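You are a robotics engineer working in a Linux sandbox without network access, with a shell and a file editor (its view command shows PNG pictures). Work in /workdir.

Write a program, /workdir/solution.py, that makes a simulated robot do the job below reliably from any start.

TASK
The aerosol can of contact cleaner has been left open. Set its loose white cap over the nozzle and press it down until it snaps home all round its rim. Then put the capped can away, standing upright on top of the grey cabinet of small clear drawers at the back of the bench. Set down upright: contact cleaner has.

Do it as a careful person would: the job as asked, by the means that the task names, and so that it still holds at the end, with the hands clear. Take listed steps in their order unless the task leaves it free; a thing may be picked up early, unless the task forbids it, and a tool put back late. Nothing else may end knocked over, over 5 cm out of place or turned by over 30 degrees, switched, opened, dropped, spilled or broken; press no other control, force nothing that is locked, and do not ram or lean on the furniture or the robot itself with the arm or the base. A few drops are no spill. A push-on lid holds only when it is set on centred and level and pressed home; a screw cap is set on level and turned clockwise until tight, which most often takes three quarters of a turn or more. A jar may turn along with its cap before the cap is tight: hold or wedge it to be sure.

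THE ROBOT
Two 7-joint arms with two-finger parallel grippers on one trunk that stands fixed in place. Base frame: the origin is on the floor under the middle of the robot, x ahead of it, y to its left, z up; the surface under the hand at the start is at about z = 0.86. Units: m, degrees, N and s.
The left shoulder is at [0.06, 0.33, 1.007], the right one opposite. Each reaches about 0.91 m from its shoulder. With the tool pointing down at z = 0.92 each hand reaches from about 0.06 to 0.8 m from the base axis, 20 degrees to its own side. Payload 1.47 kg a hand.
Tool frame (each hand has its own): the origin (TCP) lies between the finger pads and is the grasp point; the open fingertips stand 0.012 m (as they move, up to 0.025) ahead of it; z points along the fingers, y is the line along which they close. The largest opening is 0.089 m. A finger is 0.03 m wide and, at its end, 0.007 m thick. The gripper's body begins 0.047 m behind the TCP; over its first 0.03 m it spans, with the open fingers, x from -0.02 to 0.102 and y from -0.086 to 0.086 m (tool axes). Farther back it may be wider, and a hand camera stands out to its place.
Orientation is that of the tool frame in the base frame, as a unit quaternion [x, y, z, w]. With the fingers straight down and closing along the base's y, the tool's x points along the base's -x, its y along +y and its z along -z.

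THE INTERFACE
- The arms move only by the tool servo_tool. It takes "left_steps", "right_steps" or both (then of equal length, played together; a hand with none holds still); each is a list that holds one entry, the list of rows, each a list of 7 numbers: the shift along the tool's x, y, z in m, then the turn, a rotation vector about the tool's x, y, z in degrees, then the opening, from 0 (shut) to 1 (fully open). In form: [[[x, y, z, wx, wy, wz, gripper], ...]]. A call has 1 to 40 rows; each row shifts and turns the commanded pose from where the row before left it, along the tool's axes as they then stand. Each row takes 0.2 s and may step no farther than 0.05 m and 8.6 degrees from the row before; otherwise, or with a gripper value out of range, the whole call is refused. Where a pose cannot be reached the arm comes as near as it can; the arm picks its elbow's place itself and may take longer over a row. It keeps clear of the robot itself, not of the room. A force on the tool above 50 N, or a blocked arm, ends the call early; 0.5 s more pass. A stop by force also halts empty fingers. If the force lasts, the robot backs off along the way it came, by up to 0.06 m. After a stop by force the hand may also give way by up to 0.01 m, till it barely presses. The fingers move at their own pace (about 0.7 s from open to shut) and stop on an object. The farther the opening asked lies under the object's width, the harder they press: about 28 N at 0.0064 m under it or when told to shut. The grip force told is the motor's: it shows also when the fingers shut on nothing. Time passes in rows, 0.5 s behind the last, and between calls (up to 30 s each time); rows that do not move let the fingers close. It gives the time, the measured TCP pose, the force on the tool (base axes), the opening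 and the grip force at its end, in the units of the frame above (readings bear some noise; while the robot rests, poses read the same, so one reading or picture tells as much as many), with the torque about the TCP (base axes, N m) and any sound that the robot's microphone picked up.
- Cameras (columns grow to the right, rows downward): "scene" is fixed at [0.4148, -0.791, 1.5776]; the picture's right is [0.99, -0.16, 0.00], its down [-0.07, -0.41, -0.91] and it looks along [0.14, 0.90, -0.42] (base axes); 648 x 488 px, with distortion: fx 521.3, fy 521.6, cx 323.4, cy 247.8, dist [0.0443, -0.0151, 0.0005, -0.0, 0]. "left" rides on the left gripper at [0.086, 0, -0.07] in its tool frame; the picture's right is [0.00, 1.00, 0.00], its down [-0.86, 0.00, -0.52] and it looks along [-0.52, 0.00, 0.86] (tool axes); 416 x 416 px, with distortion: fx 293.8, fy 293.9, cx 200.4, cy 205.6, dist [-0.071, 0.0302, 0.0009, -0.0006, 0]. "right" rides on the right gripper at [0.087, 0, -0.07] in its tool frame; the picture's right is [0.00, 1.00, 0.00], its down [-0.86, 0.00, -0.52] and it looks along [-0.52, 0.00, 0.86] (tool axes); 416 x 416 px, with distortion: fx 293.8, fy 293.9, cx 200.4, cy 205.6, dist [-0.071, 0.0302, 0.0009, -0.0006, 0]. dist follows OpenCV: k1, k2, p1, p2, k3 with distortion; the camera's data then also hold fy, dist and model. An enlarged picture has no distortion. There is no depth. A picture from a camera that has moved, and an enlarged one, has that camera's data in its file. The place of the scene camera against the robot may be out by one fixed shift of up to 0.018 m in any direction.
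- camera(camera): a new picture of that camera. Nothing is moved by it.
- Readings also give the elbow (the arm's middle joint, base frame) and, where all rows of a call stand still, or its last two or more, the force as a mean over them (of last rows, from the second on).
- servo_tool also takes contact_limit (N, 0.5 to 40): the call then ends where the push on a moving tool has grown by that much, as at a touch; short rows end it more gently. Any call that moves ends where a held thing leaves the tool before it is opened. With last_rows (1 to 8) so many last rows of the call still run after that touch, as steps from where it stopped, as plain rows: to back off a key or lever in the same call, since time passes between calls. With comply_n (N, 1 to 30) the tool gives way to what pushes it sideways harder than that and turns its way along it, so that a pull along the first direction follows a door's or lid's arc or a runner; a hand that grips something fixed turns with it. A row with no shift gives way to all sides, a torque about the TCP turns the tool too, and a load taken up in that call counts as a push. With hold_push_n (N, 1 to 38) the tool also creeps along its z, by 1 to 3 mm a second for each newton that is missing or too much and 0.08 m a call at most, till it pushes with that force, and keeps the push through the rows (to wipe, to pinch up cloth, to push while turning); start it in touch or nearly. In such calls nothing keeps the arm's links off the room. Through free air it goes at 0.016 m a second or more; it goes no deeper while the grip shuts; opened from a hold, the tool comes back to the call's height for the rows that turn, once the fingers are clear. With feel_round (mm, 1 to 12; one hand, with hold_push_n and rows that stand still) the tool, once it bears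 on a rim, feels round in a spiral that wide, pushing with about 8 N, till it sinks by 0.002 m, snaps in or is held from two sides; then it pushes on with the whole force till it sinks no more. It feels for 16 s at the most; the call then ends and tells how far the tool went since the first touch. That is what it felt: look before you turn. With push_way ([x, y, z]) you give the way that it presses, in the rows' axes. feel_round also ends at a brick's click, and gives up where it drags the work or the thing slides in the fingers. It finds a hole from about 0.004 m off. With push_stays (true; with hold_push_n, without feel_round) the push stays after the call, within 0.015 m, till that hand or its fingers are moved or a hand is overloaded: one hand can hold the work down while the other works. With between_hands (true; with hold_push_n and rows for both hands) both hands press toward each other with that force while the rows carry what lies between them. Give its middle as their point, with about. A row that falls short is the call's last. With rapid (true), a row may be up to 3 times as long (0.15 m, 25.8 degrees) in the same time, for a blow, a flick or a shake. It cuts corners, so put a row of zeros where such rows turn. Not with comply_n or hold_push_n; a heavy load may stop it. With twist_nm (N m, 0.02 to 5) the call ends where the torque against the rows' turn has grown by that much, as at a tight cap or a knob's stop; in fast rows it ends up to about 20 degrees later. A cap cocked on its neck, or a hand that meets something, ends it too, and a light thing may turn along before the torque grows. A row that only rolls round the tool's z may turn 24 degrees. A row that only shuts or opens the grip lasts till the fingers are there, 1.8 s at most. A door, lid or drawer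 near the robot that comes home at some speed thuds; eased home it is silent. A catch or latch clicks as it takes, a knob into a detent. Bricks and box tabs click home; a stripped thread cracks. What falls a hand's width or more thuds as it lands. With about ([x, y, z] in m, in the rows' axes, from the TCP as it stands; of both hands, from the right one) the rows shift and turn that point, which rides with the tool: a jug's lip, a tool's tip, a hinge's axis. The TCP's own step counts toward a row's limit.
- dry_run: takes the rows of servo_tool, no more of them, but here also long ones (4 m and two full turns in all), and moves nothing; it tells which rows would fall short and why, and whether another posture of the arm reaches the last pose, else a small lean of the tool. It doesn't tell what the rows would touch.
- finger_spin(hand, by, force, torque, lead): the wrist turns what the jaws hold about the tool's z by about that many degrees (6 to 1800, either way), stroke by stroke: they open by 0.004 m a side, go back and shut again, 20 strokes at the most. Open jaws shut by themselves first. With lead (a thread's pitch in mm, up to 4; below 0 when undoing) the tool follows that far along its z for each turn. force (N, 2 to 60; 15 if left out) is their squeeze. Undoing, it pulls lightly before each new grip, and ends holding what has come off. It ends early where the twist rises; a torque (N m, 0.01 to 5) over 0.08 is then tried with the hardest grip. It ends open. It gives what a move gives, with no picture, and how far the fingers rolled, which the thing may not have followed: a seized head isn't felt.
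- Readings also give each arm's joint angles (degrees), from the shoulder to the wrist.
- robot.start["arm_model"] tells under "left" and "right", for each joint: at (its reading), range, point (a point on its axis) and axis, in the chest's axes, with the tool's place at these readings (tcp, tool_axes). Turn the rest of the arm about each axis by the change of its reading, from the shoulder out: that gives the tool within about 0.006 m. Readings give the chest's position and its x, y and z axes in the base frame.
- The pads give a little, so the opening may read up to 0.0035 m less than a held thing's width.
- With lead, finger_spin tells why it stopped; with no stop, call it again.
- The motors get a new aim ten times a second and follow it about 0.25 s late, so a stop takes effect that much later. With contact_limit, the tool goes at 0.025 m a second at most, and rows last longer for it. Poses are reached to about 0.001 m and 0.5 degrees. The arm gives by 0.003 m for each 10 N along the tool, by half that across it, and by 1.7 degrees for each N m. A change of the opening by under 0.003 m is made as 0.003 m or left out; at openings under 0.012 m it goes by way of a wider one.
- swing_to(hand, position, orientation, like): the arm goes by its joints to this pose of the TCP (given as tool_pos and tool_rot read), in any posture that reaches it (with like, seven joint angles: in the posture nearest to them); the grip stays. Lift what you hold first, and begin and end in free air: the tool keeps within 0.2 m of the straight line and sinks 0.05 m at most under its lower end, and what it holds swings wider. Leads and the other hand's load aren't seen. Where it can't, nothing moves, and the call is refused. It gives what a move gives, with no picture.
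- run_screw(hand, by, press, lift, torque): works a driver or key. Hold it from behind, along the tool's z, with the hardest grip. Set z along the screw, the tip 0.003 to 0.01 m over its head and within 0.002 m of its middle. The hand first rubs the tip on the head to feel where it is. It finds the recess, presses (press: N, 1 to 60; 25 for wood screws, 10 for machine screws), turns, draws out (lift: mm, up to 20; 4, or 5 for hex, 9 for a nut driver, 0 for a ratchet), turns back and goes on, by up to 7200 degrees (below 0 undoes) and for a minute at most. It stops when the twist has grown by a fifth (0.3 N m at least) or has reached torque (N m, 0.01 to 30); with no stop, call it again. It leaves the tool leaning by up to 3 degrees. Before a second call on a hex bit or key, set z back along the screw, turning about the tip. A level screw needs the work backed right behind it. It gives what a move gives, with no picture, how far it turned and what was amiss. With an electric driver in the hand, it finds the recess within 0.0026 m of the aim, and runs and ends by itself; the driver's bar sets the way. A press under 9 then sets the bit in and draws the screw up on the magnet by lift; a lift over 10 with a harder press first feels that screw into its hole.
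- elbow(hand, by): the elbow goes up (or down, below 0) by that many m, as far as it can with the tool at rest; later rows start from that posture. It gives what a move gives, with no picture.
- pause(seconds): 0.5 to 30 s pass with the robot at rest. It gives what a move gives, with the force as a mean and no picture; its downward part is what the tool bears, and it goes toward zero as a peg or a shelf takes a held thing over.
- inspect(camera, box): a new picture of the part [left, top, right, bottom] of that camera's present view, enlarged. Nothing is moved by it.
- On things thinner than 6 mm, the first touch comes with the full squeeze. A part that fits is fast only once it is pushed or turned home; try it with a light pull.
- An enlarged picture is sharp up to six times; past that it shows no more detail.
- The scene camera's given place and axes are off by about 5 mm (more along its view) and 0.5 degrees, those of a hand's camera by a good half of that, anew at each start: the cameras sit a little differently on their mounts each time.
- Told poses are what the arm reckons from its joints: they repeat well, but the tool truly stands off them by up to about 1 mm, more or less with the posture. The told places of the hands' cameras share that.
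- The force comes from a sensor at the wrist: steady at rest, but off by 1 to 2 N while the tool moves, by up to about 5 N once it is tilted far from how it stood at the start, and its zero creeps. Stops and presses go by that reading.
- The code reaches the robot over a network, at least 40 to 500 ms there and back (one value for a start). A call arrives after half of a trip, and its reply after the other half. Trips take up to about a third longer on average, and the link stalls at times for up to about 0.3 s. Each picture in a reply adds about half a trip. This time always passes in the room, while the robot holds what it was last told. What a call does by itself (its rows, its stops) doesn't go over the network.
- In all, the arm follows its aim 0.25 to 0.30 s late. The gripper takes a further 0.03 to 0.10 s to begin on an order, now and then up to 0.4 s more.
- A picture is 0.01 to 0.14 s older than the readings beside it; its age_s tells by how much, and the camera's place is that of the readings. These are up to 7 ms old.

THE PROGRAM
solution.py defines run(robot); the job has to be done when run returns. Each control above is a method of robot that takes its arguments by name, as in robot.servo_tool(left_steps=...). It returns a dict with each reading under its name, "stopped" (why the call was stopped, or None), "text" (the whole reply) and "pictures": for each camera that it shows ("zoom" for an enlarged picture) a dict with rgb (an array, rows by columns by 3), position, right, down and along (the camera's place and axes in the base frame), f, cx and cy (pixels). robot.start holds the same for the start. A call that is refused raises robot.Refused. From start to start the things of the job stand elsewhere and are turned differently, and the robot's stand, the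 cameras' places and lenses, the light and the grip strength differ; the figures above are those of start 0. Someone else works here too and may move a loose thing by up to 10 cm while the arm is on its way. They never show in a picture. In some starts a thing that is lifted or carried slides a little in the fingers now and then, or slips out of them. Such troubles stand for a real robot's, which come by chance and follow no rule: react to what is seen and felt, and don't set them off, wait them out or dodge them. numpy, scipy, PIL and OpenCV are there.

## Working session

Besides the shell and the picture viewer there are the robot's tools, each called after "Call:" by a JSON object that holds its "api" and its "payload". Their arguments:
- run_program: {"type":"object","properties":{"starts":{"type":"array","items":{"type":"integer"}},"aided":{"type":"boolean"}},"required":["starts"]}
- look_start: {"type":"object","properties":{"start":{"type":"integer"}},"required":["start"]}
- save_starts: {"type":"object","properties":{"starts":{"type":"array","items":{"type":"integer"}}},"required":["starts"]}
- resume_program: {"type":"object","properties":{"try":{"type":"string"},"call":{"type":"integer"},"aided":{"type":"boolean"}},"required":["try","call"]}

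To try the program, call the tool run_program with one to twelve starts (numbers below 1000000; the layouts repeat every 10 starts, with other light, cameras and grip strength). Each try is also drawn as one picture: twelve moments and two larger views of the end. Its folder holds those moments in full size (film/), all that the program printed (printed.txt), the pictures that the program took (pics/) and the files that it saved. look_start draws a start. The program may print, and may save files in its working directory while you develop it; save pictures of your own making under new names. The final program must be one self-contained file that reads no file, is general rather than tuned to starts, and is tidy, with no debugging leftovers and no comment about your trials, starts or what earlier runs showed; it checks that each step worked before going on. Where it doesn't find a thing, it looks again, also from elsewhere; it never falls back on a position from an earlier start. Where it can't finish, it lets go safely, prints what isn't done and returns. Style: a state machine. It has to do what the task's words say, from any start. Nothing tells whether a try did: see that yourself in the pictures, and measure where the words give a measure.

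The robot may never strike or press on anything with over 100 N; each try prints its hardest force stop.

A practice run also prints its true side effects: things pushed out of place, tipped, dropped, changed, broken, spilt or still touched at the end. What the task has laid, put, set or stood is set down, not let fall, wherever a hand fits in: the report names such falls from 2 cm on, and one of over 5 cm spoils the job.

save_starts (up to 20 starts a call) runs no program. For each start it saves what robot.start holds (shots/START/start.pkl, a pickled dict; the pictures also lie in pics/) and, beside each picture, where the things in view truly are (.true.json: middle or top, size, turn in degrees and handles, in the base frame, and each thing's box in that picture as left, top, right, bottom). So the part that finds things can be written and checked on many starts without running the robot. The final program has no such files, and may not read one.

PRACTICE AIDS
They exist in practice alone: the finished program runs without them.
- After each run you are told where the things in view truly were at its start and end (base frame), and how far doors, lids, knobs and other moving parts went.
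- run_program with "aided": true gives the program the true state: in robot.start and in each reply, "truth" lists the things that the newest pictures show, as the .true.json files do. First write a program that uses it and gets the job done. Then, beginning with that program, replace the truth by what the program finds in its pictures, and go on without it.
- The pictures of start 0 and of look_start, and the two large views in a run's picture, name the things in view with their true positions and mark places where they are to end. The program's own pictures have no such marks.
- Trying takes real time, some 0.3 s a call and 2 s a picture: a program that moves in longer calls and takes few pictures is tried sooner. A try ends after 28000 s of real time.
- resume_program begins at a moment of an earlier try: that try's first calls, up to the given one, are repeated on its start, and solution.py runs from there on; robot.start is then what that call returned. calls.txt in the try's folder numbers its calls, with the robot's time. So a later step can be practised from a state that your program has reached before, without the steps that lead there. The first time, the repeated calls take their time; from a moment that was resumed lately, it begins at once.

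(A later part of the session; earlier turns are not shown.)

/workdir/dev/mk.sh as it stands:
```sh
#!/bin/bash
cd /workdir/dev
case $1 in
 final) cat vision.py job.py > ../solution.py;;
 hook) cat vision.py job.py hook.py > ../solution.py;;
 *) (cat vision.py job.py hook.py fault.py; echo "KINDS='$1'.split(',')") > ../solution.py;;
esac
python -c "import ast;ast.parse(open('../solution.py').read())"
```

```bash
cd /workdir; sed -n 360,425p dev/job.py; cat dev/hook.py; cat dev/fault.py; cat dev/t8.py; cat dev/sm.sh; cat dev/pk.py; cat dev/ed.py
```

```text
                thing = self.spot_nearby(views[-1], thing)
                if not thing:
                    raise Setback("it is not where it was seen")
                places.append(thing.foot)
            if apart(*places) < 0.014:
                reaches = 14, 10, 8, 6, 4, 3, 2, 2
                seen = fit(views, thing.shape, np.mean(places, 0), UP, FLAT, reaches, SURE[thing.shape] + 0.05)
                if seen.score > SURE[thing.shape] - 0.05:
                    return seen, views
        raise Setback("the views of it do not agree")

    def look_closely(self, thing):
        """A last look before the fingers close in."""
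        seen = find_standing([self.arm.look()], thing.shape, thing.foot, (0.012, 0.012), 0.0015, 3)[0]
        if seen.score < SURE_CLOSE_UP or apart(seen.foot, thing.foot) > 0.008:
            raise Setback("it has been moved")
        return seen

    def measure_can(self):
        arm = self.use(self.right)
        self.can, _ = self.look_over(self.can, arm.yaw_at(self.can.foot, 160), arm.yaw_at(self.can.foot, 50))

    def find_cabinet(self):
        arm, views = self.use(self.right), []
        for lookout in CABINET_LOOKOUTS:
            arm.swing(*arm.overhead(*lookout))
            views.append(arm.look())
            self.cabinet = surest([find_drawers(views[-2:])]) if len(views) > 1 else None
            if self.cabinet:
                return self.survey
        raise Setback("the cabinet is nowhere to be seen")

    # ---- capping

    def room_for_hand(self, yaw, front=0.125):
        """The gap between the can and the gripper's body when that stands over the cap."""
        x, y, _ = (self.can.foot - CAP.middle(self.cap.foot, self.cap.axis)) @ tool_axes(0, yaw)
        return np.hypot(max(x - front, -0.065 - x, 0), max(abs(y) - 0.086, 0)) - RADIUS

    def roomiest_roll(self, front=0.125):
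        """The least roll of the wrist that leaves the hand room over the cap, or else the best there is."""
        return max(range(50, 300, 30),
                   key=lambda roll: min(self.room_for_hand(self.arm.yaw_at(self.cap.foot, roll), front), 0.02))

    def look_over_cap(self):
        """Measures the standing cap and which way up it is; gives the hand's yaw for taking it."""
        arm = self.arm
        roll = self.roomiest_roll()
        other, yaw = (arm.yaw_at(self.cap.foot, r) for r in (roll + 110 if roll < 170 else roll - 110, roll))
        self.cap, views = self.look_over(self.cap, other, yaw)
        if np.mean([mouth_evidence(view, self.cap) for view in views]) > SURE_OF_MOUTH:
            self.cap = reversed_ends(self.cap)
        return yaw

    def grip_cap(self):
        arm = self.arm
        arm.move(self.cap.foot + 0.11 * UP)
        grasp = self.look_closely(self.cap).foot + CAP_GRASP * UP
        arm.move(at_height(grasp, arm.aim[0][2]))
        if arm.move(grasp, touch=4):
            raise Setback("the fingers met something on the way down to the cap")
        arm.take(CAP_OPENING)
        self.rest = arm.aim

    def take_cap(self):
        self.measure_can()

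# ---------------- practice hook
import builtins, pickle, time as _time
np.set_printoptions(precision=4,suppress=True,linewidth=200)
def LOG(*a):
    with open('log.txt','a') as f: builtins.print(*a,file=f)
def print(*a):
    LOG('!!',*a); builtins.print(str(a[0])[:160])
TRUTH={}; NP=[0]; STATE=['']
def _wrap_call(old):
    def call(self,control,**k):
        rep=old(self,control,**k)
        for t in (rep.get('truth') or []): TRUTH[t['name']]=t
        if control=='camera':
            self.readings['hand']=self.hand
            NP[0]+=1
            pickle.dump({'pic':rep['pictures'][k['camera']],'cam':k['camera'],'state':{a:b for a,b in self.readings.items() if a not in('pictures','arm_model','truth')},'truth':dict(TRUTH),'mount':dict(self.mounts)},open(f'p{NP[0]:02d}_{STATE[0]}.pkl','wb'))
            LOG(f' pic{NP[0]}',*[(n[:3],TRUTH[n]['centre'],TRUTH[n]['tilt']) for n in('lid','contact cleaner can') if n in TRUTH])
        elif control=='dry_run': LOG(' dry',rep['text'][:200])
        else:
            LOG(f" {rep['time']:.0f}s {control[:5]} {self.hand[0]} {self.pose()[0]} F={self.read('ft_force')} w={self.read('width')} g={self.read('grip_force')} q={np.round(self.read('joint angles')).astype(int)}",'STOP' if rep['stopped'] else '',*[l for l in rep['text'].splitlines() if l.startswith('heard')])
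        return rep
    return call
Arm.call=_wrap_call(Arm.call)
NAMES={CAP:'cap',OPEN_CAN:'open',CAPPED_CAN:'capped',CABINET:'cab'}
def _wrap_search(old):
    def search(views,shape,*a,**k):
        t=_time.time(); r=old(views,shape,*a,**k); LOG('  see',NAMES.get(shape),len(views),r[0].foot,r[0].axis.round(2),[round(float(s.score),2) for s in r],f'{_time.time()-t:.1f}s'); return r
    return search
search=_wrap_search(search)
def _wrap_state(n):
    old=getattr(Job,n)
    def f(self,*a,**k):
        if n not in('look_over','cap_bears_can','free_spot'): STATE[0]=n.replace('_','-'); LOG('==',n,self.arm.hand[0]); builtins.print(n,end=' ') if n not in NOMINAL else None
        r=old(self,*a,**k)
        if n=='look_over': LOG('  over',r[0].foot,round(r[0].score,2))
        if n=='cap_bears_can': LOG('  '+n,r); builtins.print('bears',r)
        if n=='free_spot': LOG('  '+n,r[0])
        return r
    f.__name__=n; setattr(Job,n,f)
NOMINAL='survey find_cabinet take_cap seat_cap press_cap take_can carry_can check_result stand_back put_back'.split()
_mouth=mouth_evidence
def mouth_evidence(*a):
    r=_mouth(*a); LOG('  mouth',round(r,2)); return r
for n in 'survey lift_crooked_cap visit_cabinet move_can lay_cap_down stand_cap_up free_spot find_cabinet take_cap seat_cap press_cap take_can carry_can check_result put_back stand_back stand_can_up turn_cap move_cap look_over hang_of_can cap_bears_can'.split():
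    if hasattr(Job,n): _wrap_state(n)

# ---------------- staged troubles, for practice
import os, random
OFF=0.004
def _fault_run(robot):
    rnd=random.Random(int(robot.start['pictures']['scene']['rgb'].astype(int).sum())); kind=rnd.choice(KINDS); done=[]
    builtins.print('FAULT',kind); LOG('!! FAULT',kind)
    job=Job(robot); arm=job.right
    def let_go():
        robot.servo_tool(right_steps=[[[0,0,0,0,0,0,1.0]]*2+[[0,0,0,0,0,0,arm.opening]]*5])
    old={n:getattr(job,n) for n in('seat_cap','carry_can','take_cap','take_can','press_cap')}
    def seat_cap():
        if kind.startswith('cap') and not done:
            done.append(1); p=arm.aim[0]; yaw=arm.yaw_at(p,rnd.uniform(40,300)); arm.move(at_height(p,1.12))
            if kind=='capnear':
                d=heading(rnd.uniform(-100,-30)); goal=job.can.foot+d*rnd.uniform(0.07,0.10)
                arm.swing(*arm.overhead(at_height(goal,1.14),22,bearing(-d))); arm.move(at_height(goal,0.905)); arm.grip(1.0); arm.shift(-0.2*arm.aim[1][:,2])
                raise Setback('staged')
            elif kind=='capside':
                yaw=arm.yaw_at(p,rnd.uniform(100,170)); arm.swing(*arm.overhead(at_height(p,1.14),0,yaw)); arm.move(at_height(p,1.0),tool_axes(-70,yaw)); let_go()
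            elif kind=='capfar':
                goal=np.array([rnd.uniform(.2,.3),rnd.uniform(.25,.35),1.0]); yaw=-90
                job.left.swing(*job.left.overhead((0.1,0.6,1.25),0,0)); arm.swing(*arm.overhead(at_height(goal,1.14),rnd.choice([50,60]),70)); arm.move(at_height(goal,rnd.uniform(.93,1.0))); let_go(); arm.grip(1.0); arm.move(at_height(goal,1.2)); arm.swing(*arm.overhead(*BENCH_LOOKOUTS[0])); job.left.park(); raise Setback('staged')
            elif kind=='capover':
                arm.move(at_height(job.can.foot+heading(rnd.uniform(0,360))*rnd.uniform(0,OFF),1.085)); let_go()
            else:
                f=rnd.random(); arm.move(at_height(p*f+(1-f)*job.can.foot,1.085)); let_go()
        if kind=='movecan' and not done:
            done.append(1); job.can=job.can._replace(foot=job.can.foot+heading(rnd.uniform(0,360))*rnd.uniform(0.04,0.1))
        return old['seat_cap']()
    def carry_can():
        if kind.startswith('can') and not done:
            done.append(1); place,R=job.berth(); a=arm.raised(1.075); b=place+0.155*UP-0.17*level_way(R)
            if kind=='canlow': arm.move(at_height(a[0],rnd.uniform(0.98,1.075)))
            else:
                f=rnd.random(); arm.follow(a,(a[0]+f*(b-a[0]),a[1])); LOG('!! drop at',arm.aim[0])
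            let_go()
        return old['carry_can']()
    def take_can():
        global CAN_GRASP
        if kind=='slide' and not done:
            done.append(1); d=rnd.uniform(0.01,0.065); LOG('!! slide',d); CAN_GRASP+=d
            try: return old['take_can']()
            finally: CAN_GRASP-=d; job.rest=(job.rest[0]-d*UP,job.rest[1])
        return old['take_can']()
    def take_cap():
        if kind=='movecap' and not done:
            done.append(1); job.cap=job.cap._replace(foot=job.cap.foot+heading(rnd.uniform(0,360))*rnd.uniform(0.04,0.1))
        return old['take_cap']()
    for f in(seat_cap,carry_can,take_can,take_cap): setattr(job,f.__name__,f)
    job.run()
run=_fault_run
from t2 import *
def ld(run,n): return pickle.load(open(glob.glob(f'/workdir/runs/{run}/p{n:02d}_*.pkl')[0],'rb'))
def V(D,sh=1):
    m=Mounts(); m.update(D.get('mount',{})); return view(D,D.get('cam','right'),m,sh)
if __name__=='__main__':
  BODY=Round(0.13,[(0.0318,0.004,-1)],CAN_WALLS)
  for run,ns in (('014_start39',(6,7)),('014_start39',(8,9)),('014_start39',(1,2)),('013_start33',(13,14))):
    Ds=[ld(run,n) for n in ns]; vs=[V(D) for D in Ds]; vs[1].mount=vs[0].mount; t=Ds[0]['truth']
    o=[]
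    for sh in(BODY,OPEN_CAN,CAPPED_CAN):
        r=find_standing(vs,sh,np.array([.42,-.03,.86]),(.3,.48),.006,4); o.append(f'{r[0].foot[:2]} {r[0].score:.2f} {r[1].score:.2f}')
    F=foot(Ds[0],CANN); P=lattice([10,20,30,40],np.arange(0,360,20),[0.008,0.016,0.024,0.032],[0.143,0.15,0.157])
    h=heading(P[:,1]); ax=h*np.sin(np.radians(P[:,:1]))+UP*np.cos(np.radians(P[:,:1])); mid=F+h*P[:,2:3]+UP*P[:,3:]
    r=search(vs,CAP,mid-ax*CAP_HEIGHT/2,ax,freedom(0.005*np.eye(3),0.15*np.eye(3)[:2]),3)
    print(run,*o,'|',CAP.middle(r[0].foot,r[0].axis),np.degrees(np.arccos(r[0].axis[2])).round(),[round(s.score,2) for s in r],t['lid']['centre'],t['lid']['tilt'])
#!/bin/bash
# brief log
for r in "$@"; do echo "--- $r"; grep -E "^==|^!!|heard|mouth|free_spot|bears|STOP" /workdir/runs/$r/log.txt | sed -E 's/ q=\[[^]]*\]//; s/ F=\[[^]]*\]//' | cut -c1-110 | awk '{ if ($1=="==") printf "[%s] ", $2; else if ($1=="!!") printf "\n%s\n", $0; else printf "{%s} ", $0 } END {print ""}' | tr -s ' '; done
import sys,pickle,glob,cv2,numpy as np
out,cols,H=sys.argv[1],int(sys.argv[2]),int(sys.argv[3]); ims=[]; run=None
for a in sys.argv[4:]:
    if not a.isdigit(): run=a; continue
    f=glob.glob(f'/workdir/runs/{run}/p{int(a):02d}_*.pkl')[0]; D=pickle.load(open(f,'rb'))
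    im=cv2.resize(D['pic']['rgb'][:,:,::-1].copy(),(H,H),interpolation=cv2.INTER_AREA); cv2.putText(im,f.split('/')[-1][:-4],(3,14),0,0.45,(0,255,255),1); ims.append(im)
while len(ims)%cols: ims.append(ims[0]*0)
cv2.imwrite('/workdir/view/'+out+'.png',np.vstack([np.hstack(ims[i:i+cols]) for i in range(0,len(ims),cols)]))
class Ed:
    def __init__(s,f): s.f=f; s.s=open(f).read()
    def rep(s,a,b,n=1):
        assert s.s.count(a)>=1,a
        if n==1: assert s.s.count(a)==1,a
        s.s=s.s.replace(a,b); open(s.f,'w').write(s.s)
    def between(s,a,b,new):
        i=s.s.index(a); j=s.s.index(b,i); s.s=s.s[:i]+new+s.s[j:]; open(s.f,'w').write(s.s)
```

```bash
cd /workdir; dev/mk.sh hook; ls runs | tail -5
```

```text
014_start31
014_start34
014_start36
014_start38
014_start39
```

Call:
{"api": "run_program", "payload": {"starts": [27,28,32,37,34,31], "aided": true}}

```text
start 27: the program ran to its end; ended at 101 s after 63 calls; force stops 0; side effects: none; picture: runs/015_start27/film.png
truly, at the start (base frame, m): contact cleaner can middle [0.257, 0.133, 0.941], turned 84.0 degrees; small parts cabinet top top [0.864, 0.105, 1.16], turned -90.0 degrees; input valve middle [0.535, -0.38, 0.954], turned -90.0 degrees; driver valve middle [0.535, -0.435, 0.96], turned -90.0 degrees; output valve middle [0.535, -0.49, 0.969], turned -90.0 degrees; input selector middle [0.475, -0.37, 0.891], turned to -55.0 degrees (shut -55.0, open 55.0); volume knob middle [0.475, -0.435, 0.891], turned to -135.0 degrees (shut -135.0, open 135.0); flat screwdriver middle [0.425, -0.48, 0.875], turned -87.0 degrees; felt oil applicator middle [0.23, -0.51, 0.886], turned -90.0 degrees; screw dish middle [0.485, -0.17, 0.881], turned -90.0 degrees; tin of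 oiled felt middle [0.33, -0.555, 0.866], turned -90.0 degrees; lid middle [0.29, -0.07, 0.883], turned -90.0 degrees; valve amplifier middle [0.579, -0.48, 0.924], turned -90.0 degrees; red terminal thumb nut middle [0.52, -0.605, 0.935], turned -90.0 degrees; dummy load middle [0.542, -0.59, 0.928], turned -90.0 degrees
truly, at the end (base frame, m): contact cleaner can middle [0.847, -0.015, 1.241], turned 10.0 degrees; small parts cabinet top top [0.864, 0.105, 1.16], turned -90.0 degrees; lid middle [0.847, -0.015, 1.313], turned -161.0 degrees; top right small parts cabinet drawer middle [0.859, -0.04, 1.108], slid to 0.0 (shut 0.0, open 0.125); adjustable spanner middle [0.914, -0.133, 1.567], turned -175.0 degrees; top third small parts cabinet drawer middle [0.859, 0.057, 1.108], slid to 0.0 (shut 0.0, open 0.125); second right small parts cabinet drawer middle [0.859, -0.04, 1.035], slid to 0.0 (shut 0.0, open 0.125); second third small parts cabinet drawer middle [0.859, 0.057, 1.035], slid to 0.0 (shut 0.0, open 0.125); insulating tape middle [0.836, 0.216, 1.329], turned -71.0 degrees; test key middle [0.622, -0.228, 0.901], slid to -0.0 (shut 0.0, open 0.002); third right small parts cabinet drawer middle [0.859, -0.04, 0.962], slid to 0.0 (shut 0.0, open 0.125); top second small parts cabinet drawer middle [0.859, 0.154, 1.108], slid to 0.0 (shut 0.0, open 0.125); drive pulley middle [0.45, 0.335, 0.867], turned -90.0 degrees; input valve middle [0.535, -0.38, 0.954], turned -90.0 degrees
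truly, parts that move: input selector turns from -55 (shut) to 55 (open) degrees: -55 at the start, -55 to -55 on the way, -55 at the end; volume knob turns from -135 (shut) to 135 (open) degrees: -135 at the start, -135 to -135 on the way, -135 at the end; joint yoke turns from -40 (shut) to 40 (open) degrees: 2.2 at the start, 2.2 to 2.2 on the way, 2.2 at the end; test key slides from 0 (shut) to 2 (open) mm: -0 at the start, -0 to -0 on the way, -0 at the end; top right small parts cabinet drawer slides from 0 (shut) to 125 (open) mm: 0 at the start, 0 to 0 on the way, 0 at the end; top third small parts cabinet drawer slides from 0 (shut) to 125 (open) mm: 0 at the start, 0 to 0 on the way, 0 at the end; second right small parts cabinet drawer slides from 0 (shut) to 125 (open) mm: 0 at the start, 0 to 0 on the way, 0 at the end; second third small parts cabinet drawer slides from 0 (shut) to 125 (open) mm: 0 at the start, 0 to 0 on the way, 0 at the end

start 28: the program ran to its end; ended at 462 s after 237 calls; force stops 0; side effects: roller plate tipped; lubricant can tipped; lubricant can on the floor; lubricant can/cap on the floor; oil pad was pushed out of place; roller plate was pushed out of place; picture: runs/015_start28/film.png
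truly, at the start (base frame, m): contact cleaner can middle [0.276, 0.081, 0.941], turned -67.0 degrees; small parts cabinet top top [0.864, 0.105, 1.16], turned -90.0 degrees; input valve middle [0.535, -0.38, 0.954], turned -90.0 degrees; driver valve middle [0.535, -0.435, 0.96], turned -90.0 degrees; output valve middle [0.535, -0.49, 0.969], turned -90.0 degrees; input selector middle [0.475, -0.37, 0.891], turned to -55.0 degrees (shut -55.0, open 55.0); volume knob middle [0.475, -0.435, 0.891], turned to -135.0 degrees (shut -135.0, open 135.0); flat screwdriver middle [0.425, -0.48, 0.875], turned -87.0 degrees; felt oil applicator middle [0.23, -0.51, 0.886], turned -90.0 degrees; screw dish middle [0.485, -0.17, 0.881], turned -90.0 degrees; tin of oiled felt middle [0.33, -0.555, 0.866], turned -90.0 degrees; lid middle [0.29, -0.07, 0.883], turned -90.0 degrees; valve amplifier middle [0.579, -0.48, 0.924], turned -90.0 degrees; red terminal thumb nut middle [0.52, -0.605, 0.935], turned -90.0 degrees; dummy load middle [0.542, -0.59, 0.928], turned -90.0 degrees
truly, at the end (base frame, m): small parts cabinet top top [0.864, 0.105, 1.16], turned -90.0 degrees; tape measure middle [0.879, -0.32, 1.301], turned -90.0 degrees; stubby screwdriver middle [0.879, -0.48, 1.284], turned -90.0 degrees; adjustable spanner middle [0.914, -0.133, 1.567], turned -175.0 degrees; top right small parts cabinet drawer middle [0.859, -0.04, 1.108], slid to 0.0 (shut 0.0, open 0.125); drive pulley middle [0.45, 0.335, 0.867], turned -90.0 degrees
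truly, parts that move: input selector turns from -55 (shut) to 55 (open) degrees: -55 at the start, -55 to -55 on the way, -55 at the end; volume knob turns from -135 (shut) to 135 (open) degrees: -135 at the start, -135 to -135 on the way, -135 at the end; joint yoke turns from -40 (shut) to 40 (open) degrees: 2.2 at the start, 2.2 to 9.5 on the way, 9.5 at the end; top right small parts cabinet drawer slides from 0 (shut) to 125 (open) mm: 0 at the start, 0 to 0 on the way, 0 at the end; top third small parts cabinet drawer slides from 0 (shut) to 125 (open) mm: 0 at the start, 0 to 0 on the way, 0 at the end; second right small parts cabinet drawer slides from 0 (shut) to 125 (open) mm: 0 at the start, 0 to 0 on the way, 0 at the end; second third small parts cabinet drawer slides from 0 (shut) to 125 (open) mm: 0 at the start, 0 to 0 on the way, 0 at the end; top second small parts cabinet drawer slides from 0 (shut) to 125 (open) mm: 0 at the start, 0 to 0 on the way, 0 at the end
check_result: the can is not seen standing on the cabinet
stand_can_up bears True
carry_can: the held thing slipped out of the fingers
carry_can: the held thing slipped out of the fingers
visit_cabinet check_result: the can is not seen standing on the cabinet
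visit_cabinet check_result: the can is not seen standing on the cabinet
visit_cabinet check_result: the can is not seen standing on the cabinet
visit_cabinet check_result: the can is not seen standing on the cabinet
Not done: the can does not stand on the cabinet.

start 32: the program ran to its end; ended at 285 s after 139 calls; force stops 0; side effects: lubricant can/cap is still touched; picture: runs/015_start32/film.png
truly, at the start (base frame, m): contact cleaner can middle [0.218, 0.051, 0.941], turned -70.0 degrees; small parts cabinet top top [0.864, 0.055, 1.16], turned -90.0 degrees
truly, at the end (base frame, m): contact cleaner can middle [0.218, 0.051, 0.941], turned -70.0 degrees; small parts cabinet top top [0.864, 0.055, 1.16], turned -90.0 degrees; sponge middle [0.46, 0.48, 0.876]; drive pulley middle [0.45, 0.285, 0.867], turned -90.0 degrees; brass gear middle [0.48, 0.34, 0.866], turned -90.0 degrees; input valve middle [0.535, -0.43, 0.954], turned -90.0 degrees; input selector middle [0.475, -0.42, 0.891], turned to -55.0 degrees (shut -55.0, open 55.0); flat screwdriver middle [0.425, -0.53, 0.875], turned -87.0 degrees; bath start key middle [0.448, 0.665, 0.901], slid to -0.0 (shut 0.0, open 0.002); volume knob middle [0.475, -0.485, 0.891], turned to -135.0 degrees (shut -135.0, open 135.0); bath lid middle [0.518, 0.71, 0.992], turned to -0.0 degrees (shut 0.0, open 100.0)
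truly, parts that move: joint yoke turns from -40 (shut) to 40 (open) degrees: 2.2 at the start, 2.2 to 2.2 on the way, 2.2 at the end; input selector turns from -55 (shut) to 55 (open) degrees: -55 at the start, -55 to -55 on the way, -55 at the end; test key slides from 0 (shut) to 2 (open) mm: -0 at the start, -0 to -0 on the way, -0 at the end; top right small parts cabinet drawer slides from 0 (shut) to 125 (open) mm: 0 at the start, 0 to 0 on the way, 0 at the end; volume knob turns from -135 (shut) to 135 (open) degrees: -135 at the start, -135 to -135 on the way, -135 at the end; bath lid turns from 0 (shut) to 100 (open) degrees: -0 at the start, -0 to -0 on the way, -0 at the end; bath start key slides from 0 (shut) to 2 (open) mm: -0 at the start, -0 to -0 on the way, -0 at the end; top third small parts cabinet drawer slides from 0 (shut) to 125 (open) mm: 0 at the start, 0 to 0 on the way, 0 at the end
seat_cap: the held thing slipped out of the fingers
survey: the cap is nowhere to be seen
survey: the cap is nowhere to be seen
survey: the cap is nowhere to be seen
stand_cap_up stand_cap_up: it does not lie where it was seen
survey: the cap is nowhere to be seen
survey: the cap is nowhere to be seen
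Not done: the cap is not pressed home on the can.
Not done: the can does not stand on the cabinet.

start 37: the program ran to its end; ended at 406 s after 206 calls; force stops 0; side effects: none; picture: runs/015_start37/film.png
truly, at the start (base frame, m): contact cleaner can middle [0.257, 0.133, 0.941], turned 84.0 degrees; small parts cabinet top top [0.864, 0.105, 1.16], turned -90.0 degrees; input valve middle [0.535, -0.38, 0.954], turned -90.0 degrees; driver valve middle [0.535, -0.435, 0.96], turned -90.0 degrees; output valve middle [0.535, -0.49, 0.969], turned -90.0 degrees; input selector middle [0.475, -0.37, 0.891], turned to -55.0 degrees (shut -55.0, open 55.0); volume knob middle [0.475, -0.435, 0.891], turned to -135.0 degrees (shut -135.0, open 135.0); flat screwdriver middle [0.425, -0.48, 0.875], turned -87.0 degrees; felt oil applicator middle [0.23, -0.51, 0.886], turned -90.0 degrees; screw dish middle [0.485, -0.17, 0.881], turned -90.0 degrees; tin of oiled felt middle [0.33, -0.555, 0.866], turned -90.0 degrees; lid middle [0.29, -0.07, 0.883], turned -90.0 degrees; valve amplifier middle [0.579, -0.48, 0.924], turned -90.0 degrees; red terminal thumb nut middle [0.52, -0.605, 0.935], turned -90.0 degrees; dummy load middle [0.542, -0.59, 0.928], turned -90.0 degrees
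truly, at the end (base frame, m): contact cleaner can middle [0.848, -0.017, 1.241], turned 159.0 degrees; small parts cabinet top top [0.864, 0.105, 1.16], turned -90.0 degrees; lid middle [0.848, -0.017, 1.313], turned -1.0 degrees; tape measure middle [0.879, -0.32, 1.301], turned -90.0 degrees; top right small parts cabinet drawer middle [0.859, -0.04, 1.108], slid to 0.0 (shut 0.0, open 0.125); adjustable spanner middle [0.914, -0.133, 1.567], turned -175.0 degrees; top third small parts cabinet drawer middle [0.859, 0.057, 1.108], slid to 0.0 (shut 0.0, open 0.125); second right small parts cabinet drawer middle [0.859, -0.04, 1.035], slid to 0.0 (shut 0.0, open 0.125); second third small parts cabinet drawer middle [0.859, 0.057, 1.035], slid to 0.0 (shut 0.0, open 0.125); insulating tape middle [0.836, 0.216, 1.329], turned -71.0 degrees; test key middle [0.622, -0.228, 0.901], slid to -0.0 (shut 0.0, open 0.002); third right small parts cabinet drawer middle [0.859, -0.04, 0.962], slid to 0.0 (shut 0.0, open 0.125); top second small parts cabinet drawer middle [0.859, 0.154, 1.108], slid to 0.0 (shut 0.0, open 0.125); drive pulley middle [0.45, 0.335, 0.867], turned -90.0 degrees; input valve middle [0.535, -0.38, 0.954], turned -90.0 degrees
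truly, parts that move: input selector turns from -55 (shut) to 55 (open) degrees: -55 at the start, -55 to -55 on the way, -55 at the end; volume knob turns from -135 (shut) to 135 (open) degrees: -135 at the start, -135 to -135 on the way, -135 at the end; joint yoke turns from -40 (shut) to 40 (open) degrees: 2.2 at the start, 2.2 to 2.2 on the way, 2.2 at the end; test key slides from 0 (shut) to 2 (open) mm: -0 at the start, -0 to -0 on the way, -0 at the end; top right small parts cabinet drawer slides from 0 (shut) to 125 (open) mm: 0 at the start, 0 to 0 on the way, 0 at the end; top third small parts cabinet drawer slides from 0 (shut) to 125 (open) mm: 0 at the start, 0 to 0 on the way, 0 at the end; second right small parts cabinet drawer slides from 0 (shut) to 125 (open) mm: 0 at the start, 0 to 0 on the way, 0 at the end; second third small parts cabinet drawer slides from 0 (shut) to 125 (open) mm: 0 at the start, 0 to 0 on the way, 0 at the end
seat_cap: the held thing slipped out of the fingers
carry_can: the held thing slipped out of the fingers
stand_can_up stand_can_up: the held thing slipped out of the fingers
stand_can_up stand_can_up: the held thing slipped out of the fingers
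stand_can_up stand_can_up: the held thing slipped out of the fingers
stand_can_up stand_can_up: the held thing slipped out of the fingers
stand_can_up bears True

start 34: the program ran to its end; ended at 94 s after 57 calls; force stops 0; side effects: none; picture: runs/015_start34/film.png
truly, at the start (base frame, m): contact cleaner can middle [0.192, -0.016, 0.941], turned 11.0 degrees; small parts cabinet top top [0.864, 0.005, 1.16], turned -90.0 degrees; sponge middle [0.46, 0.43, 0.876]; drive pulley middle [0.45, 0.235, 0.867], turned -90.0 degrees; brass gear middle [0.48, 0.29, 0.866], turned -90.0 degrees; nylon pinion middle [0.51, 0.225, 0.866], turned -90.0 degrees; stripped tape transport middle [0.465, 0.15, 0.868], turned -87.0 degrees; bath lid middle [0.518, 0.66, 0.992], turned to -0.0 degrees (shut 0.0, open 100.0)
truly, at the end (base frame, m): contact cleaner can middle [0.84, -0.116, 1.241], turned -82.0 degrees; small parts cabinet top top [0.864, 0.005, 1.16], turned -90.0 degrees; lid middle [0.84, -0.116, 1.313], turned 176.0 degrees; tape measure middle [0.879, -0.42, 1.301], turned -90.0 degrees; top right small parts cabinet drawer middle [0.859, -0.14, 1.108], slid to 0.0 (shut 0.0, open 0.125); adjustable spanner middle [0.914, -0.233, 1.567], turned -175.0 degrees; new M5 x 21 screw middle [0.816, -0.157, 1.022], turned 103.0 degrees; top third small parts cabinet drawer middle [0.859, -0.043, 1.108], slid to 0.0 (shut 0.0, open 0.125); second right small parts cabinet drawer middle [0.859, -0.14, 1.035], slid to 0.0 (shut 0.0, open 0.125); insulating tape middle [0.836, 0.116, 1.329], turned -71.0 degrees; second third small parts cabinet drawer middle [0.859, -0.043, 1.035], slid to 0.0 (shut 0.0, open 0.125); top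 second small parts cabinet drawer middle [0.859, 0.054, 1.108], slid to 0.0 (shut 0.0, open 0.125); test key middle [0.622, -0.328, 0.901], slid to -0.0 (shut 0.0, open 0.002); sponge middle [0.46, 0.43, 0.876]; third right small parts cabinet drawer middle [0.859, -0.14, 0.962], slid to 0.0 (shut 0.0, open 0.125)
truly, parts that move: bath lid turns from 0 (shut) to 100 (open) degrees: -0 at the start, -0 to -0 on the way, -0 at the end; joint yoke turns from -40 (shut) to 40 (open) degrees: 2.2 at the start, 2.2 to 2.2 on the way, 2.2 at the end; input selector turns from -55 (shut) to 55 (open) degrees: -55 at the start, -55 to -55 on the way, -55 at the end; test key slides from 0 (shut) to 2 (open) mm: -0 at the start, -0 to -0 on the way, -0 at the end; top right small parts cabinet drawer slides from 0 (shut) to 125 (open) mm: 0 at the start, 0 to 0 on the way, 0 at the end; top third small parts cabinet drawer slides from 0 (shut) to 125 (open) mm: 0 at the start, 0 to 0 on the way, 0 at the end; second right small parts cabinet drawer slides from 0 (shut) to 125 (open) mm: 0 at the start, 0 to 0 on the way, 0 at the end; second third small parts cabinet drawer slides from 0 (shut) to 125 (open) mm: 0 at the start, 0 to 0 on the way, 0 at the end

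start 31: the program ran to its end; ended at 94 s after 62 calls; force stops 0; side effects: none; picture: runs/015_start31/film.png
truly, at the start (base frame, m): contact cleaner can middle [0.249, 0.077, 0.941], turned -129.0 degrees; small parts cabinet top top [0.864, 0.105, 1.16], turned -90.0 degrees
truly, at the end (base frame, m): contact cleaner can middle [0.84, -0.014, 1.241], turned 154.0 degrees; small parts cabinet top top [0.864, 0.105, 1.16], turned -90.0 degrees; lid middle [0.84, -0.015, 1.314], turned -167.0 degrees; tape measure middle [0.879, -0.32, 1.301], turned -90.0 degrees; spanner middle [0.91, -0.385, 1.379], turned 168.0 degrees; top right small parts cabinet drawer middle [0.859, -0.04, 1.108], slid to 0.0 (shut 0.0, open 0.125); adjustable spanner middle [0.914, -0.133, 1.567], turned -175.0 degrees; stubby screwdriver middle [0.879, -0.48, 1.284], turned -90.0 degrees; spanner middle [0.91, -0.309, 1.582], turned 168.0 degrees; top third small parts cabinet drawer middle [0.859, 0.057, 1.108], slid to 0.0 (shut 0.0, open 0.125); second right small parts cabinet drawer middle [0.859, -0.04, 1.035], slid to 0.0 (shut 0.0, open 0.125); second third small parts cabinet drawer middle [0.859, 0.057, 1.035], slid to 0.0 (shut 0.0, open 0.125); insulating tape middle [0.836, 0.216, 1.329], turned -71.0 degrees; test key middle [0.622, -0.228, 0.901], slid to -0.0 (shut 0.0, open 0.002); third right small parts cabinet drawer middle [0.859, -0.04, 0.962], slid to 0.0 (shut 0.0, open 0.125); top second small parts cabinet drawer middle [0.859, 0.154, 1.108], slid to 0.0 (shut 0.0, open 0.125)
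truly, parts that move: joint yoke turns from -40 (shut) to 40 (open) degrees: 2.2 at the start, 2.2 to 2.2 on the way, 2.2 at the end; input selector turns from -55 (shut) to 55 (open) degrees: -55 at the start, -55 to -55 on the way, -55 at the end; test key slides from 0 (shut) to 2 (open) mm: -0 at the start, -0 to -0 on the way, -0 at the end; top right small parts cabinet drawer slides from 0 (shut) to 125 (open) mm: 0 at the start, 0 to 0 on the way, 0 at the end; top third small parts cabinet drawer slides from 0 (shut) to 125 (open) mm: 0 at the start, 0 to 0 on the way, 0 at the end; second right small parts cabinet drawer slides from 0 (shut) to 125 (open) mm: 0 at the start, 0 to 0 on the way, 0 at the end; second third small parts cabinet drawer slides from 0 (shut) to 125 (open) mm: 0 at the start, 0 to 0 on the way, 0 at the end; top second small parts cabinet drawer slides from 0 (shut) to 125 (open) mm: 0 at the start, 0 to 0 on the way, 0 at the end
```

```bash
cd /workdir; dev/sm.sh 015_start28 | cut -c1-600 | head -30; echo; sed -n 1,150p runs/015_start28/log.txt | sed -E 's/ q=\[[^]]*\]//' | cut -c1-170 | sed -n 60,150p
```

```text
--- 015_start28
[survey] [take_cap] { mouth 0.04} { mouth 0.03} [seat_cap] { 46s servo r [0.2762 0.0814 1.0189] w=0.0656 g=18.6 STOP} { 48s servo r [0.2762 0.0814 1.0189] w=0.0888 g=0.0 heard: snap} [press_cap] { 63s servo r [0.2763 0.0817 1.0612] w=0.0 g=21.7 STOP} [find_cabinet] [survey] [take_can] [carry_can] { 111s servo r [ 0.8443 -0.0177 1.2908] w=0.0648 g=26.9 STOP} { 112s servo r [ 0.8451 -0.0174 1.2918] w=0.0888 g=0.1 heard: thud, thud} [check_result] 
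!! check_result: the can is not seen standing on the cabinet
[stand_back] [survey] [stand_can_up] { free_spot [ 0.28 -0.1 0.955]} [put_back] { 153s servo r [ 0.2805 -0.0993 0.9599] w=0.0652 g=28.1 STOP} [stand_back] [survey] [press_cap] { 178s servo r [ 0.2774 -0.09 1.0611] w=0.0 g=22.6 STOP} { 196s servo r [ 0.2773 -0.0914 1.019 ] w=0.0652 g=16.4 STOP} { cap_bears_can True} [survey] [take_can] [carry_can] { 223s servo r [ 0.3335 -0.0936 1.1051] w=0.0 g=21.0 STOP} 
!! carry_can: the held thing slipped out of the fingers
[stand_back] [survey] [take_can] [carry_can] { 251s servo r [ 0.476 -0.1029 1.1717] w=0.0 g=22.4 STOP heard: thud, thud} 
!! carry_can: the held thing slipped out of the fingers
[stand_back] { 254s servo r [ 0.4761 -0.103 1.1715] w=0.0888 g=0.0 heard: thud, thud, thud} { 255s servo r [ 0.4761 -0.103 1.1714] w=0.0888 g=0.1 heard: thud, thud} [survey] [visit_cabinet] [check_result] 
!! check_result: the can is not seen standing on the cabinet
[stand_back] [survey] [visit_cabinet] [check_result] 
!! check_result: the can is not seen standing on the cabinet
[stand_back] [survey] [visit_cabinet] [check_result] 
!! check_result: the can is not seen standing on the cabinet
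[stand_back] [survey] [visit_cabinet] [check_result] 
!! check_result: the can is not seen standing on the cabinet
[stand_back] 
!! Not done: the can does not stand on the cabinet.


 77s swing r [ 0.4202 -0.1601  1.32  ] F=[-0.1, -1.3, -1.4] w=0.0888 g=0.1 
 pic12 ('lid', [0.276, 0.082, 1.014], 0) ('con', [0.276, 0.081, 0.941], 0)
  see cab 2 [0.8612 0.0986 0.8578] [1. 0. 0.] [0.64, 0.53, 0.49] 1.3s
== survey r
 82s swing r [ 0.2901 -0.0799  1.3093] F=[0.3, -0.1, -0.2] w=0.0888 g=0.1 
 pic13 ('lid', [0.276, 0.082, 1.014], 0) ('con', [0.276, 0.081, 0.941], 0)
 pic14 ('lid', [0.276, 0.082, 1.014], 0) ('con', [0.276, 0.081, 0.941], 0)
  see open 2 [ 0.4425 -0.1905  0.86  ] [0. 0. 1.] [0.32, 0.31, 0.31, 0.28] 0.9s
  see capped 2 [0.2756 0.0823 0.86  ] [0. 0. 1.] [0.73, 0.73, 0.7, 0.27] 0.6s
== take_can r
 87s swing r [ 0.3262 -0.0268  1.2003] F=[-1.7, -0.6, 1.0] w=0.0888 g=0.1 
 dry every row is in reach
 pic15 ('lid', [0.276, 0.082, 1.014], 0) ('con', [0.276, 0.081, 0.941], 0)
  see capped 1 [0.2781 0.0825 0.86  ] [0. 0. 1.] [0.79, 0.6, 0.51] 0.1s
 90s servo r [ 0.326  -0.0261  0.995 ] F=[-1.2, -0.6, 1.1] w=0.0888 g=0.1 
 pic16 ('lid', [0.276, 0.082, 1.014], 0) ('con', [0.276, 0.081, 0.941], 0)
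  see capped 1 [0.2766 0.0828 0.86  ] [0. 0. 1.] [0.61, 0.48, 0.43] 0.1s
 97s servo r [0.2755 0.0819 0.9559] F=[-1.5, -0.6, 0.9] w=0.0888 g=0.1 
 99s servo r [0.2755 0.0817 0.9559] F=[-1.0, -0.8, 1.1] w=0.0656 g=27.5 
== carry_can r
 dry right hand would fall short: row 10 (row 10: the arm is stretched; short by 0.031 m and 0.0 degrees; no clear posture reaches the last pose from here)
 dry right hand would fall short: row 10 (row 10: the arm is stretched; short by 0.024 m and 0.0 degrees; no clear posture reaches the last pose from here)
 dry right hand would fall short: row 10 (row 10: the arm is stretched; short by 0.019 m and 0.0 degrees; no clear posture reaches the last pose from here)
 dry right hand would fall short: row 10 (row 10: the arm is stretched; short by 0.014 m and 0.0 degrees; no clear posture reaches the last pose from here)
 dry right hand would fall short: row 10 (row 10: the arm is stretched; short by 0.008 m and 0.0 degrees; no clear posture reaches the last pose from here)
 dry every row is in reach
 106s servo r [ 0.7186 -0.131   1.3041] F=[-0.5, -2.1, -3.2] w=0.0648 g=27.8 
 pic17 ('lid', [0.726, -0.124, 1.276], 1) ('con', [0.725, -0.125, 1.202], 1)
  see cap 1 [ 0.7168 -0.1333  1.3332] [0. 0. 1.] [0.23] 0.0s
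 109s servo r [ 0.8434 -0.0164  1.3042] F=[-1.5, -1.4, -1.4] w=0.0648 g=27.9 
 111s servo r [ 0.8443 -0.0177  1.2908] F=[-2.3, -2.3, -2.6] w=0.0648 g=26.9 STOP
 112s servo r [ 0.8451 -0.0174  1.2918] F=[-0.8, -2.7, -1.5] w=0.0888 g=0.1  heard: thud, thud
 115s servo r [ 0.7409 -0.1102  1.2914] F=[0.1, -2.5, -1.6] w=0.0888 g=0.1 
== check_result r
 118s servo r [ 0.669  -0.1755  1.3277] F=[-0.5, -2.3, -1.3] w=0.0888 g=0.2 
 pic18 ('lid', [0.842, -0.019, 1.272], 50) ('con', [0.506, -0.022, 0.893], 90)
  see capped 1 [ 0.8979 -0.0308  1.1578] [0. 0. 1.] [0.23, 0.18, 0.17] 0.1s
 120s servo r [ 0.6092 -0.2287  1.3583] F=[-0.4, -2.6, -2.0] w=0.0888 g=0.1 
 pic19 ('lid', [0.842, -0.019, 1.272], 50) ('con', [0.506, -0.022, 0.893], 90)
  see capped 1 [ 0.8967 -0.0323  1.1578] [0. 0. 1.] [0.23, 0.23, 0.2] 0.1s
!! check_result: the can is not seen standing on the cabinet
== stand_back r
 122s servo r [ 0.6094 -0.2285  1.3582] F=[-0.5, -2.3, -1.7] w=0.0888 g=0.0 
 123s servo r [ 0.6094 -0.2285  1.3582] F=[-0.6, -2.1, -2.0] w=0.0888 g=0.1 
== survey r
 126s swing r [ 0.2911 -0.0802  1.3097] F=[-0.7, 0.1, 0.2] w=0.0888 g=0.0 
 pic20 ('lid', [0.433, -0.013, 0.893], 90) ('con', [0.506, -0.022, 0.893], 90)
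 pic21 ('lid', [0.433, -0.013, 0.893], 90) ('con', [0.506, -0.022, 0.893], 90)
  see open 2 [ 0.4563 -0.0293  0.86  ] [0. 0. 1.] [0.34, 0.31, 0.31, 0.29] 0.9s
  see capped 2 [ 0.4328 -0.186   0.86  ] [0. 0. 1.] [0.28, 0.28, 0.28, 0.26] 0.7s
  see open 2 [ 0.3758 -0.0062  0.8922] [ 0.99 -0.11  0.  ] [0.43, 0.41, 0.33] 0.4s
  see capped 2 [ 0.5834 -0.0314  0.8924] [-0.99  0.13  0.  ] [0.71, 0.63, 0.44] 0.3s
== stand_can_up r
  free_spot [ 0.28  -0.1    0.955]
 132s swing r [ 0.4959 -0.02    1.1408] F=[0.3, -0.8, -0.2] w=0.0888 g=0.0 
 pic22 ('lid', [0.433, -0.013, 0.893], 90) ('con', [0.506, -0.022, 0.893], 90)
 134s servo r [ 0.4638 -0.0436  1.1009] F=[-0.3, -0.6, 0.5] w=0.0888 g=0.1 
 pic23 ('lid', [0.433, -0.013, 0.893], 90) ('con', [0.506, -0.022, 0.893], 90)
  see capped 2 [ 0.5829 -0.0322  0.8954] [-0.99  0.13  0.  ] [0.68, 0.5, 0.42] 0.3s
 137s servo r [ 0.4893 -0.02    0.9749] F=[0.2, -0.3, 0.0] w=0.0888 g=0.0 
 141s servo r [ 0.4891 -0.0206  0.8979] F=[0.2, -0.6, 0.3] w=0.0888 g=0.0 
 144s servo r [ 0.489  -0.0204  0.8981] F=[-0.2, -1.3, 2.1] w=0.0652 g=27.7 
 dry every row is in reach
 149s servo r [ 0.2809 -0.0993  1.0298] F=[-2.2, -0.9, -0.7] w=0.0652 g=27.6 
== put_back r
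 153s servo r [ 0.2805 -0.0993  0.9599] F=[-1.7, 0.0, 1.4] w=0.0652 g=28.1 STOP
== stand_back r
 155s servo r [ 0.2805 -0.0993  0.9599] F=[-1.8, -0.6, 1.3] w=0.0888 g=0.1 
 157s servo r [ 0.3139 -0.1942  0.9598] F=[-1.6, -0.6, 1.0] w=0.0888 g=0.0 
 159s servo r [ 0.314  -0.1934  1.1405] F=[-1.5, -0.8, 1.1] w=0.0888 g=0.2 
== survey r
 162s swing r [ 0.2903 -0.0803  1.3101] F=[-0.7, -0.1, 0.0] w=0.0888 g=0.0 
 pic24 ('lid', [0.277, -0.091, 1.014], 0) ('con', [0.277, -0.091, 0.941], 0)
 pic25 ('lid', [0.277, -0.091, 1.014], 0) ('con', [0.277, -0.091, 0.941], 0)
  see open 2 [0.3842 0.2194 0.86  ] [0. 0. 1.] [0.33, 0.32, 0.31, 0.29] 0.9s
  see capped 2 [ 0.2773 -0.0904  0.86  ] [0. 0. 1.] [0.69, 0.69, 0.68, 0.56] 0.6s
== press_cap r
 168s swing r [ 0.2771 -0.0908  1.1401] F=[0.2, -0.5, -0.2] w=0.0888 g=0.1 
 pic26 ('lid', [0.277, -0.091, 1.014], 0) ('con', [0.277, -0.091, 0.941], 0)
  see capped 1 [ 0.277  -0.0907  0.86  ] [0. 0. 1.] [0.74, 0.28, 0.24] 0.2s
 172s swing r [ 0.2773 -0.0907  1.1403] F=[-0.1, -0.4, 0.0] w=0.0888 g=0.0 
 pic27 ('lid', [0.277, -0.091, 1.014], 0) ('con', [0.277, -0.091, 0.941], 0)
  see capped 1 [ 0.2776 -0.0908  0.86  ] [0. 0. 1.] [0.58, 0.27, 0.22] 0.2s
  over [ 0.2773 -0.0906  0.86  ] 0.65
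 175s servo r [ 0.2772 -0.0904  1.1399] F=[-0.1, -0.5, 0.2] w=0.0 g=19.6 
 176s servo r [ 0.2774 -0.0909  1.0802] F=[0.5, 0.0, 0.0] w=0.0 g=19.4 
 178s servo r [ 0.2774 -0.09    1.0611] F=[0.3, -1.1, 0.5] w=0.0 g=22.6 STOP
 181s servo r [ 0.2777 -0.0896  1.0606] F=[-2.9, -3.4, 24.0] w=0.0 g=21.7 
 183s servo r [ 0.2773 -0.0915  1.0905] F=[-0.2, -0.8, -0.2] w=0.0 g=19.4 
 185s servo r [ 0.2773 -0.0915  1.0904] F=[-0.2, -1.1, -0.2] w=0.0888 g=0.0 
 189s servo r [ 0.2771 -0.0912  1.0188] F=[0.0, -0.6, 0.0] w=0.0888 g=0.1 
```

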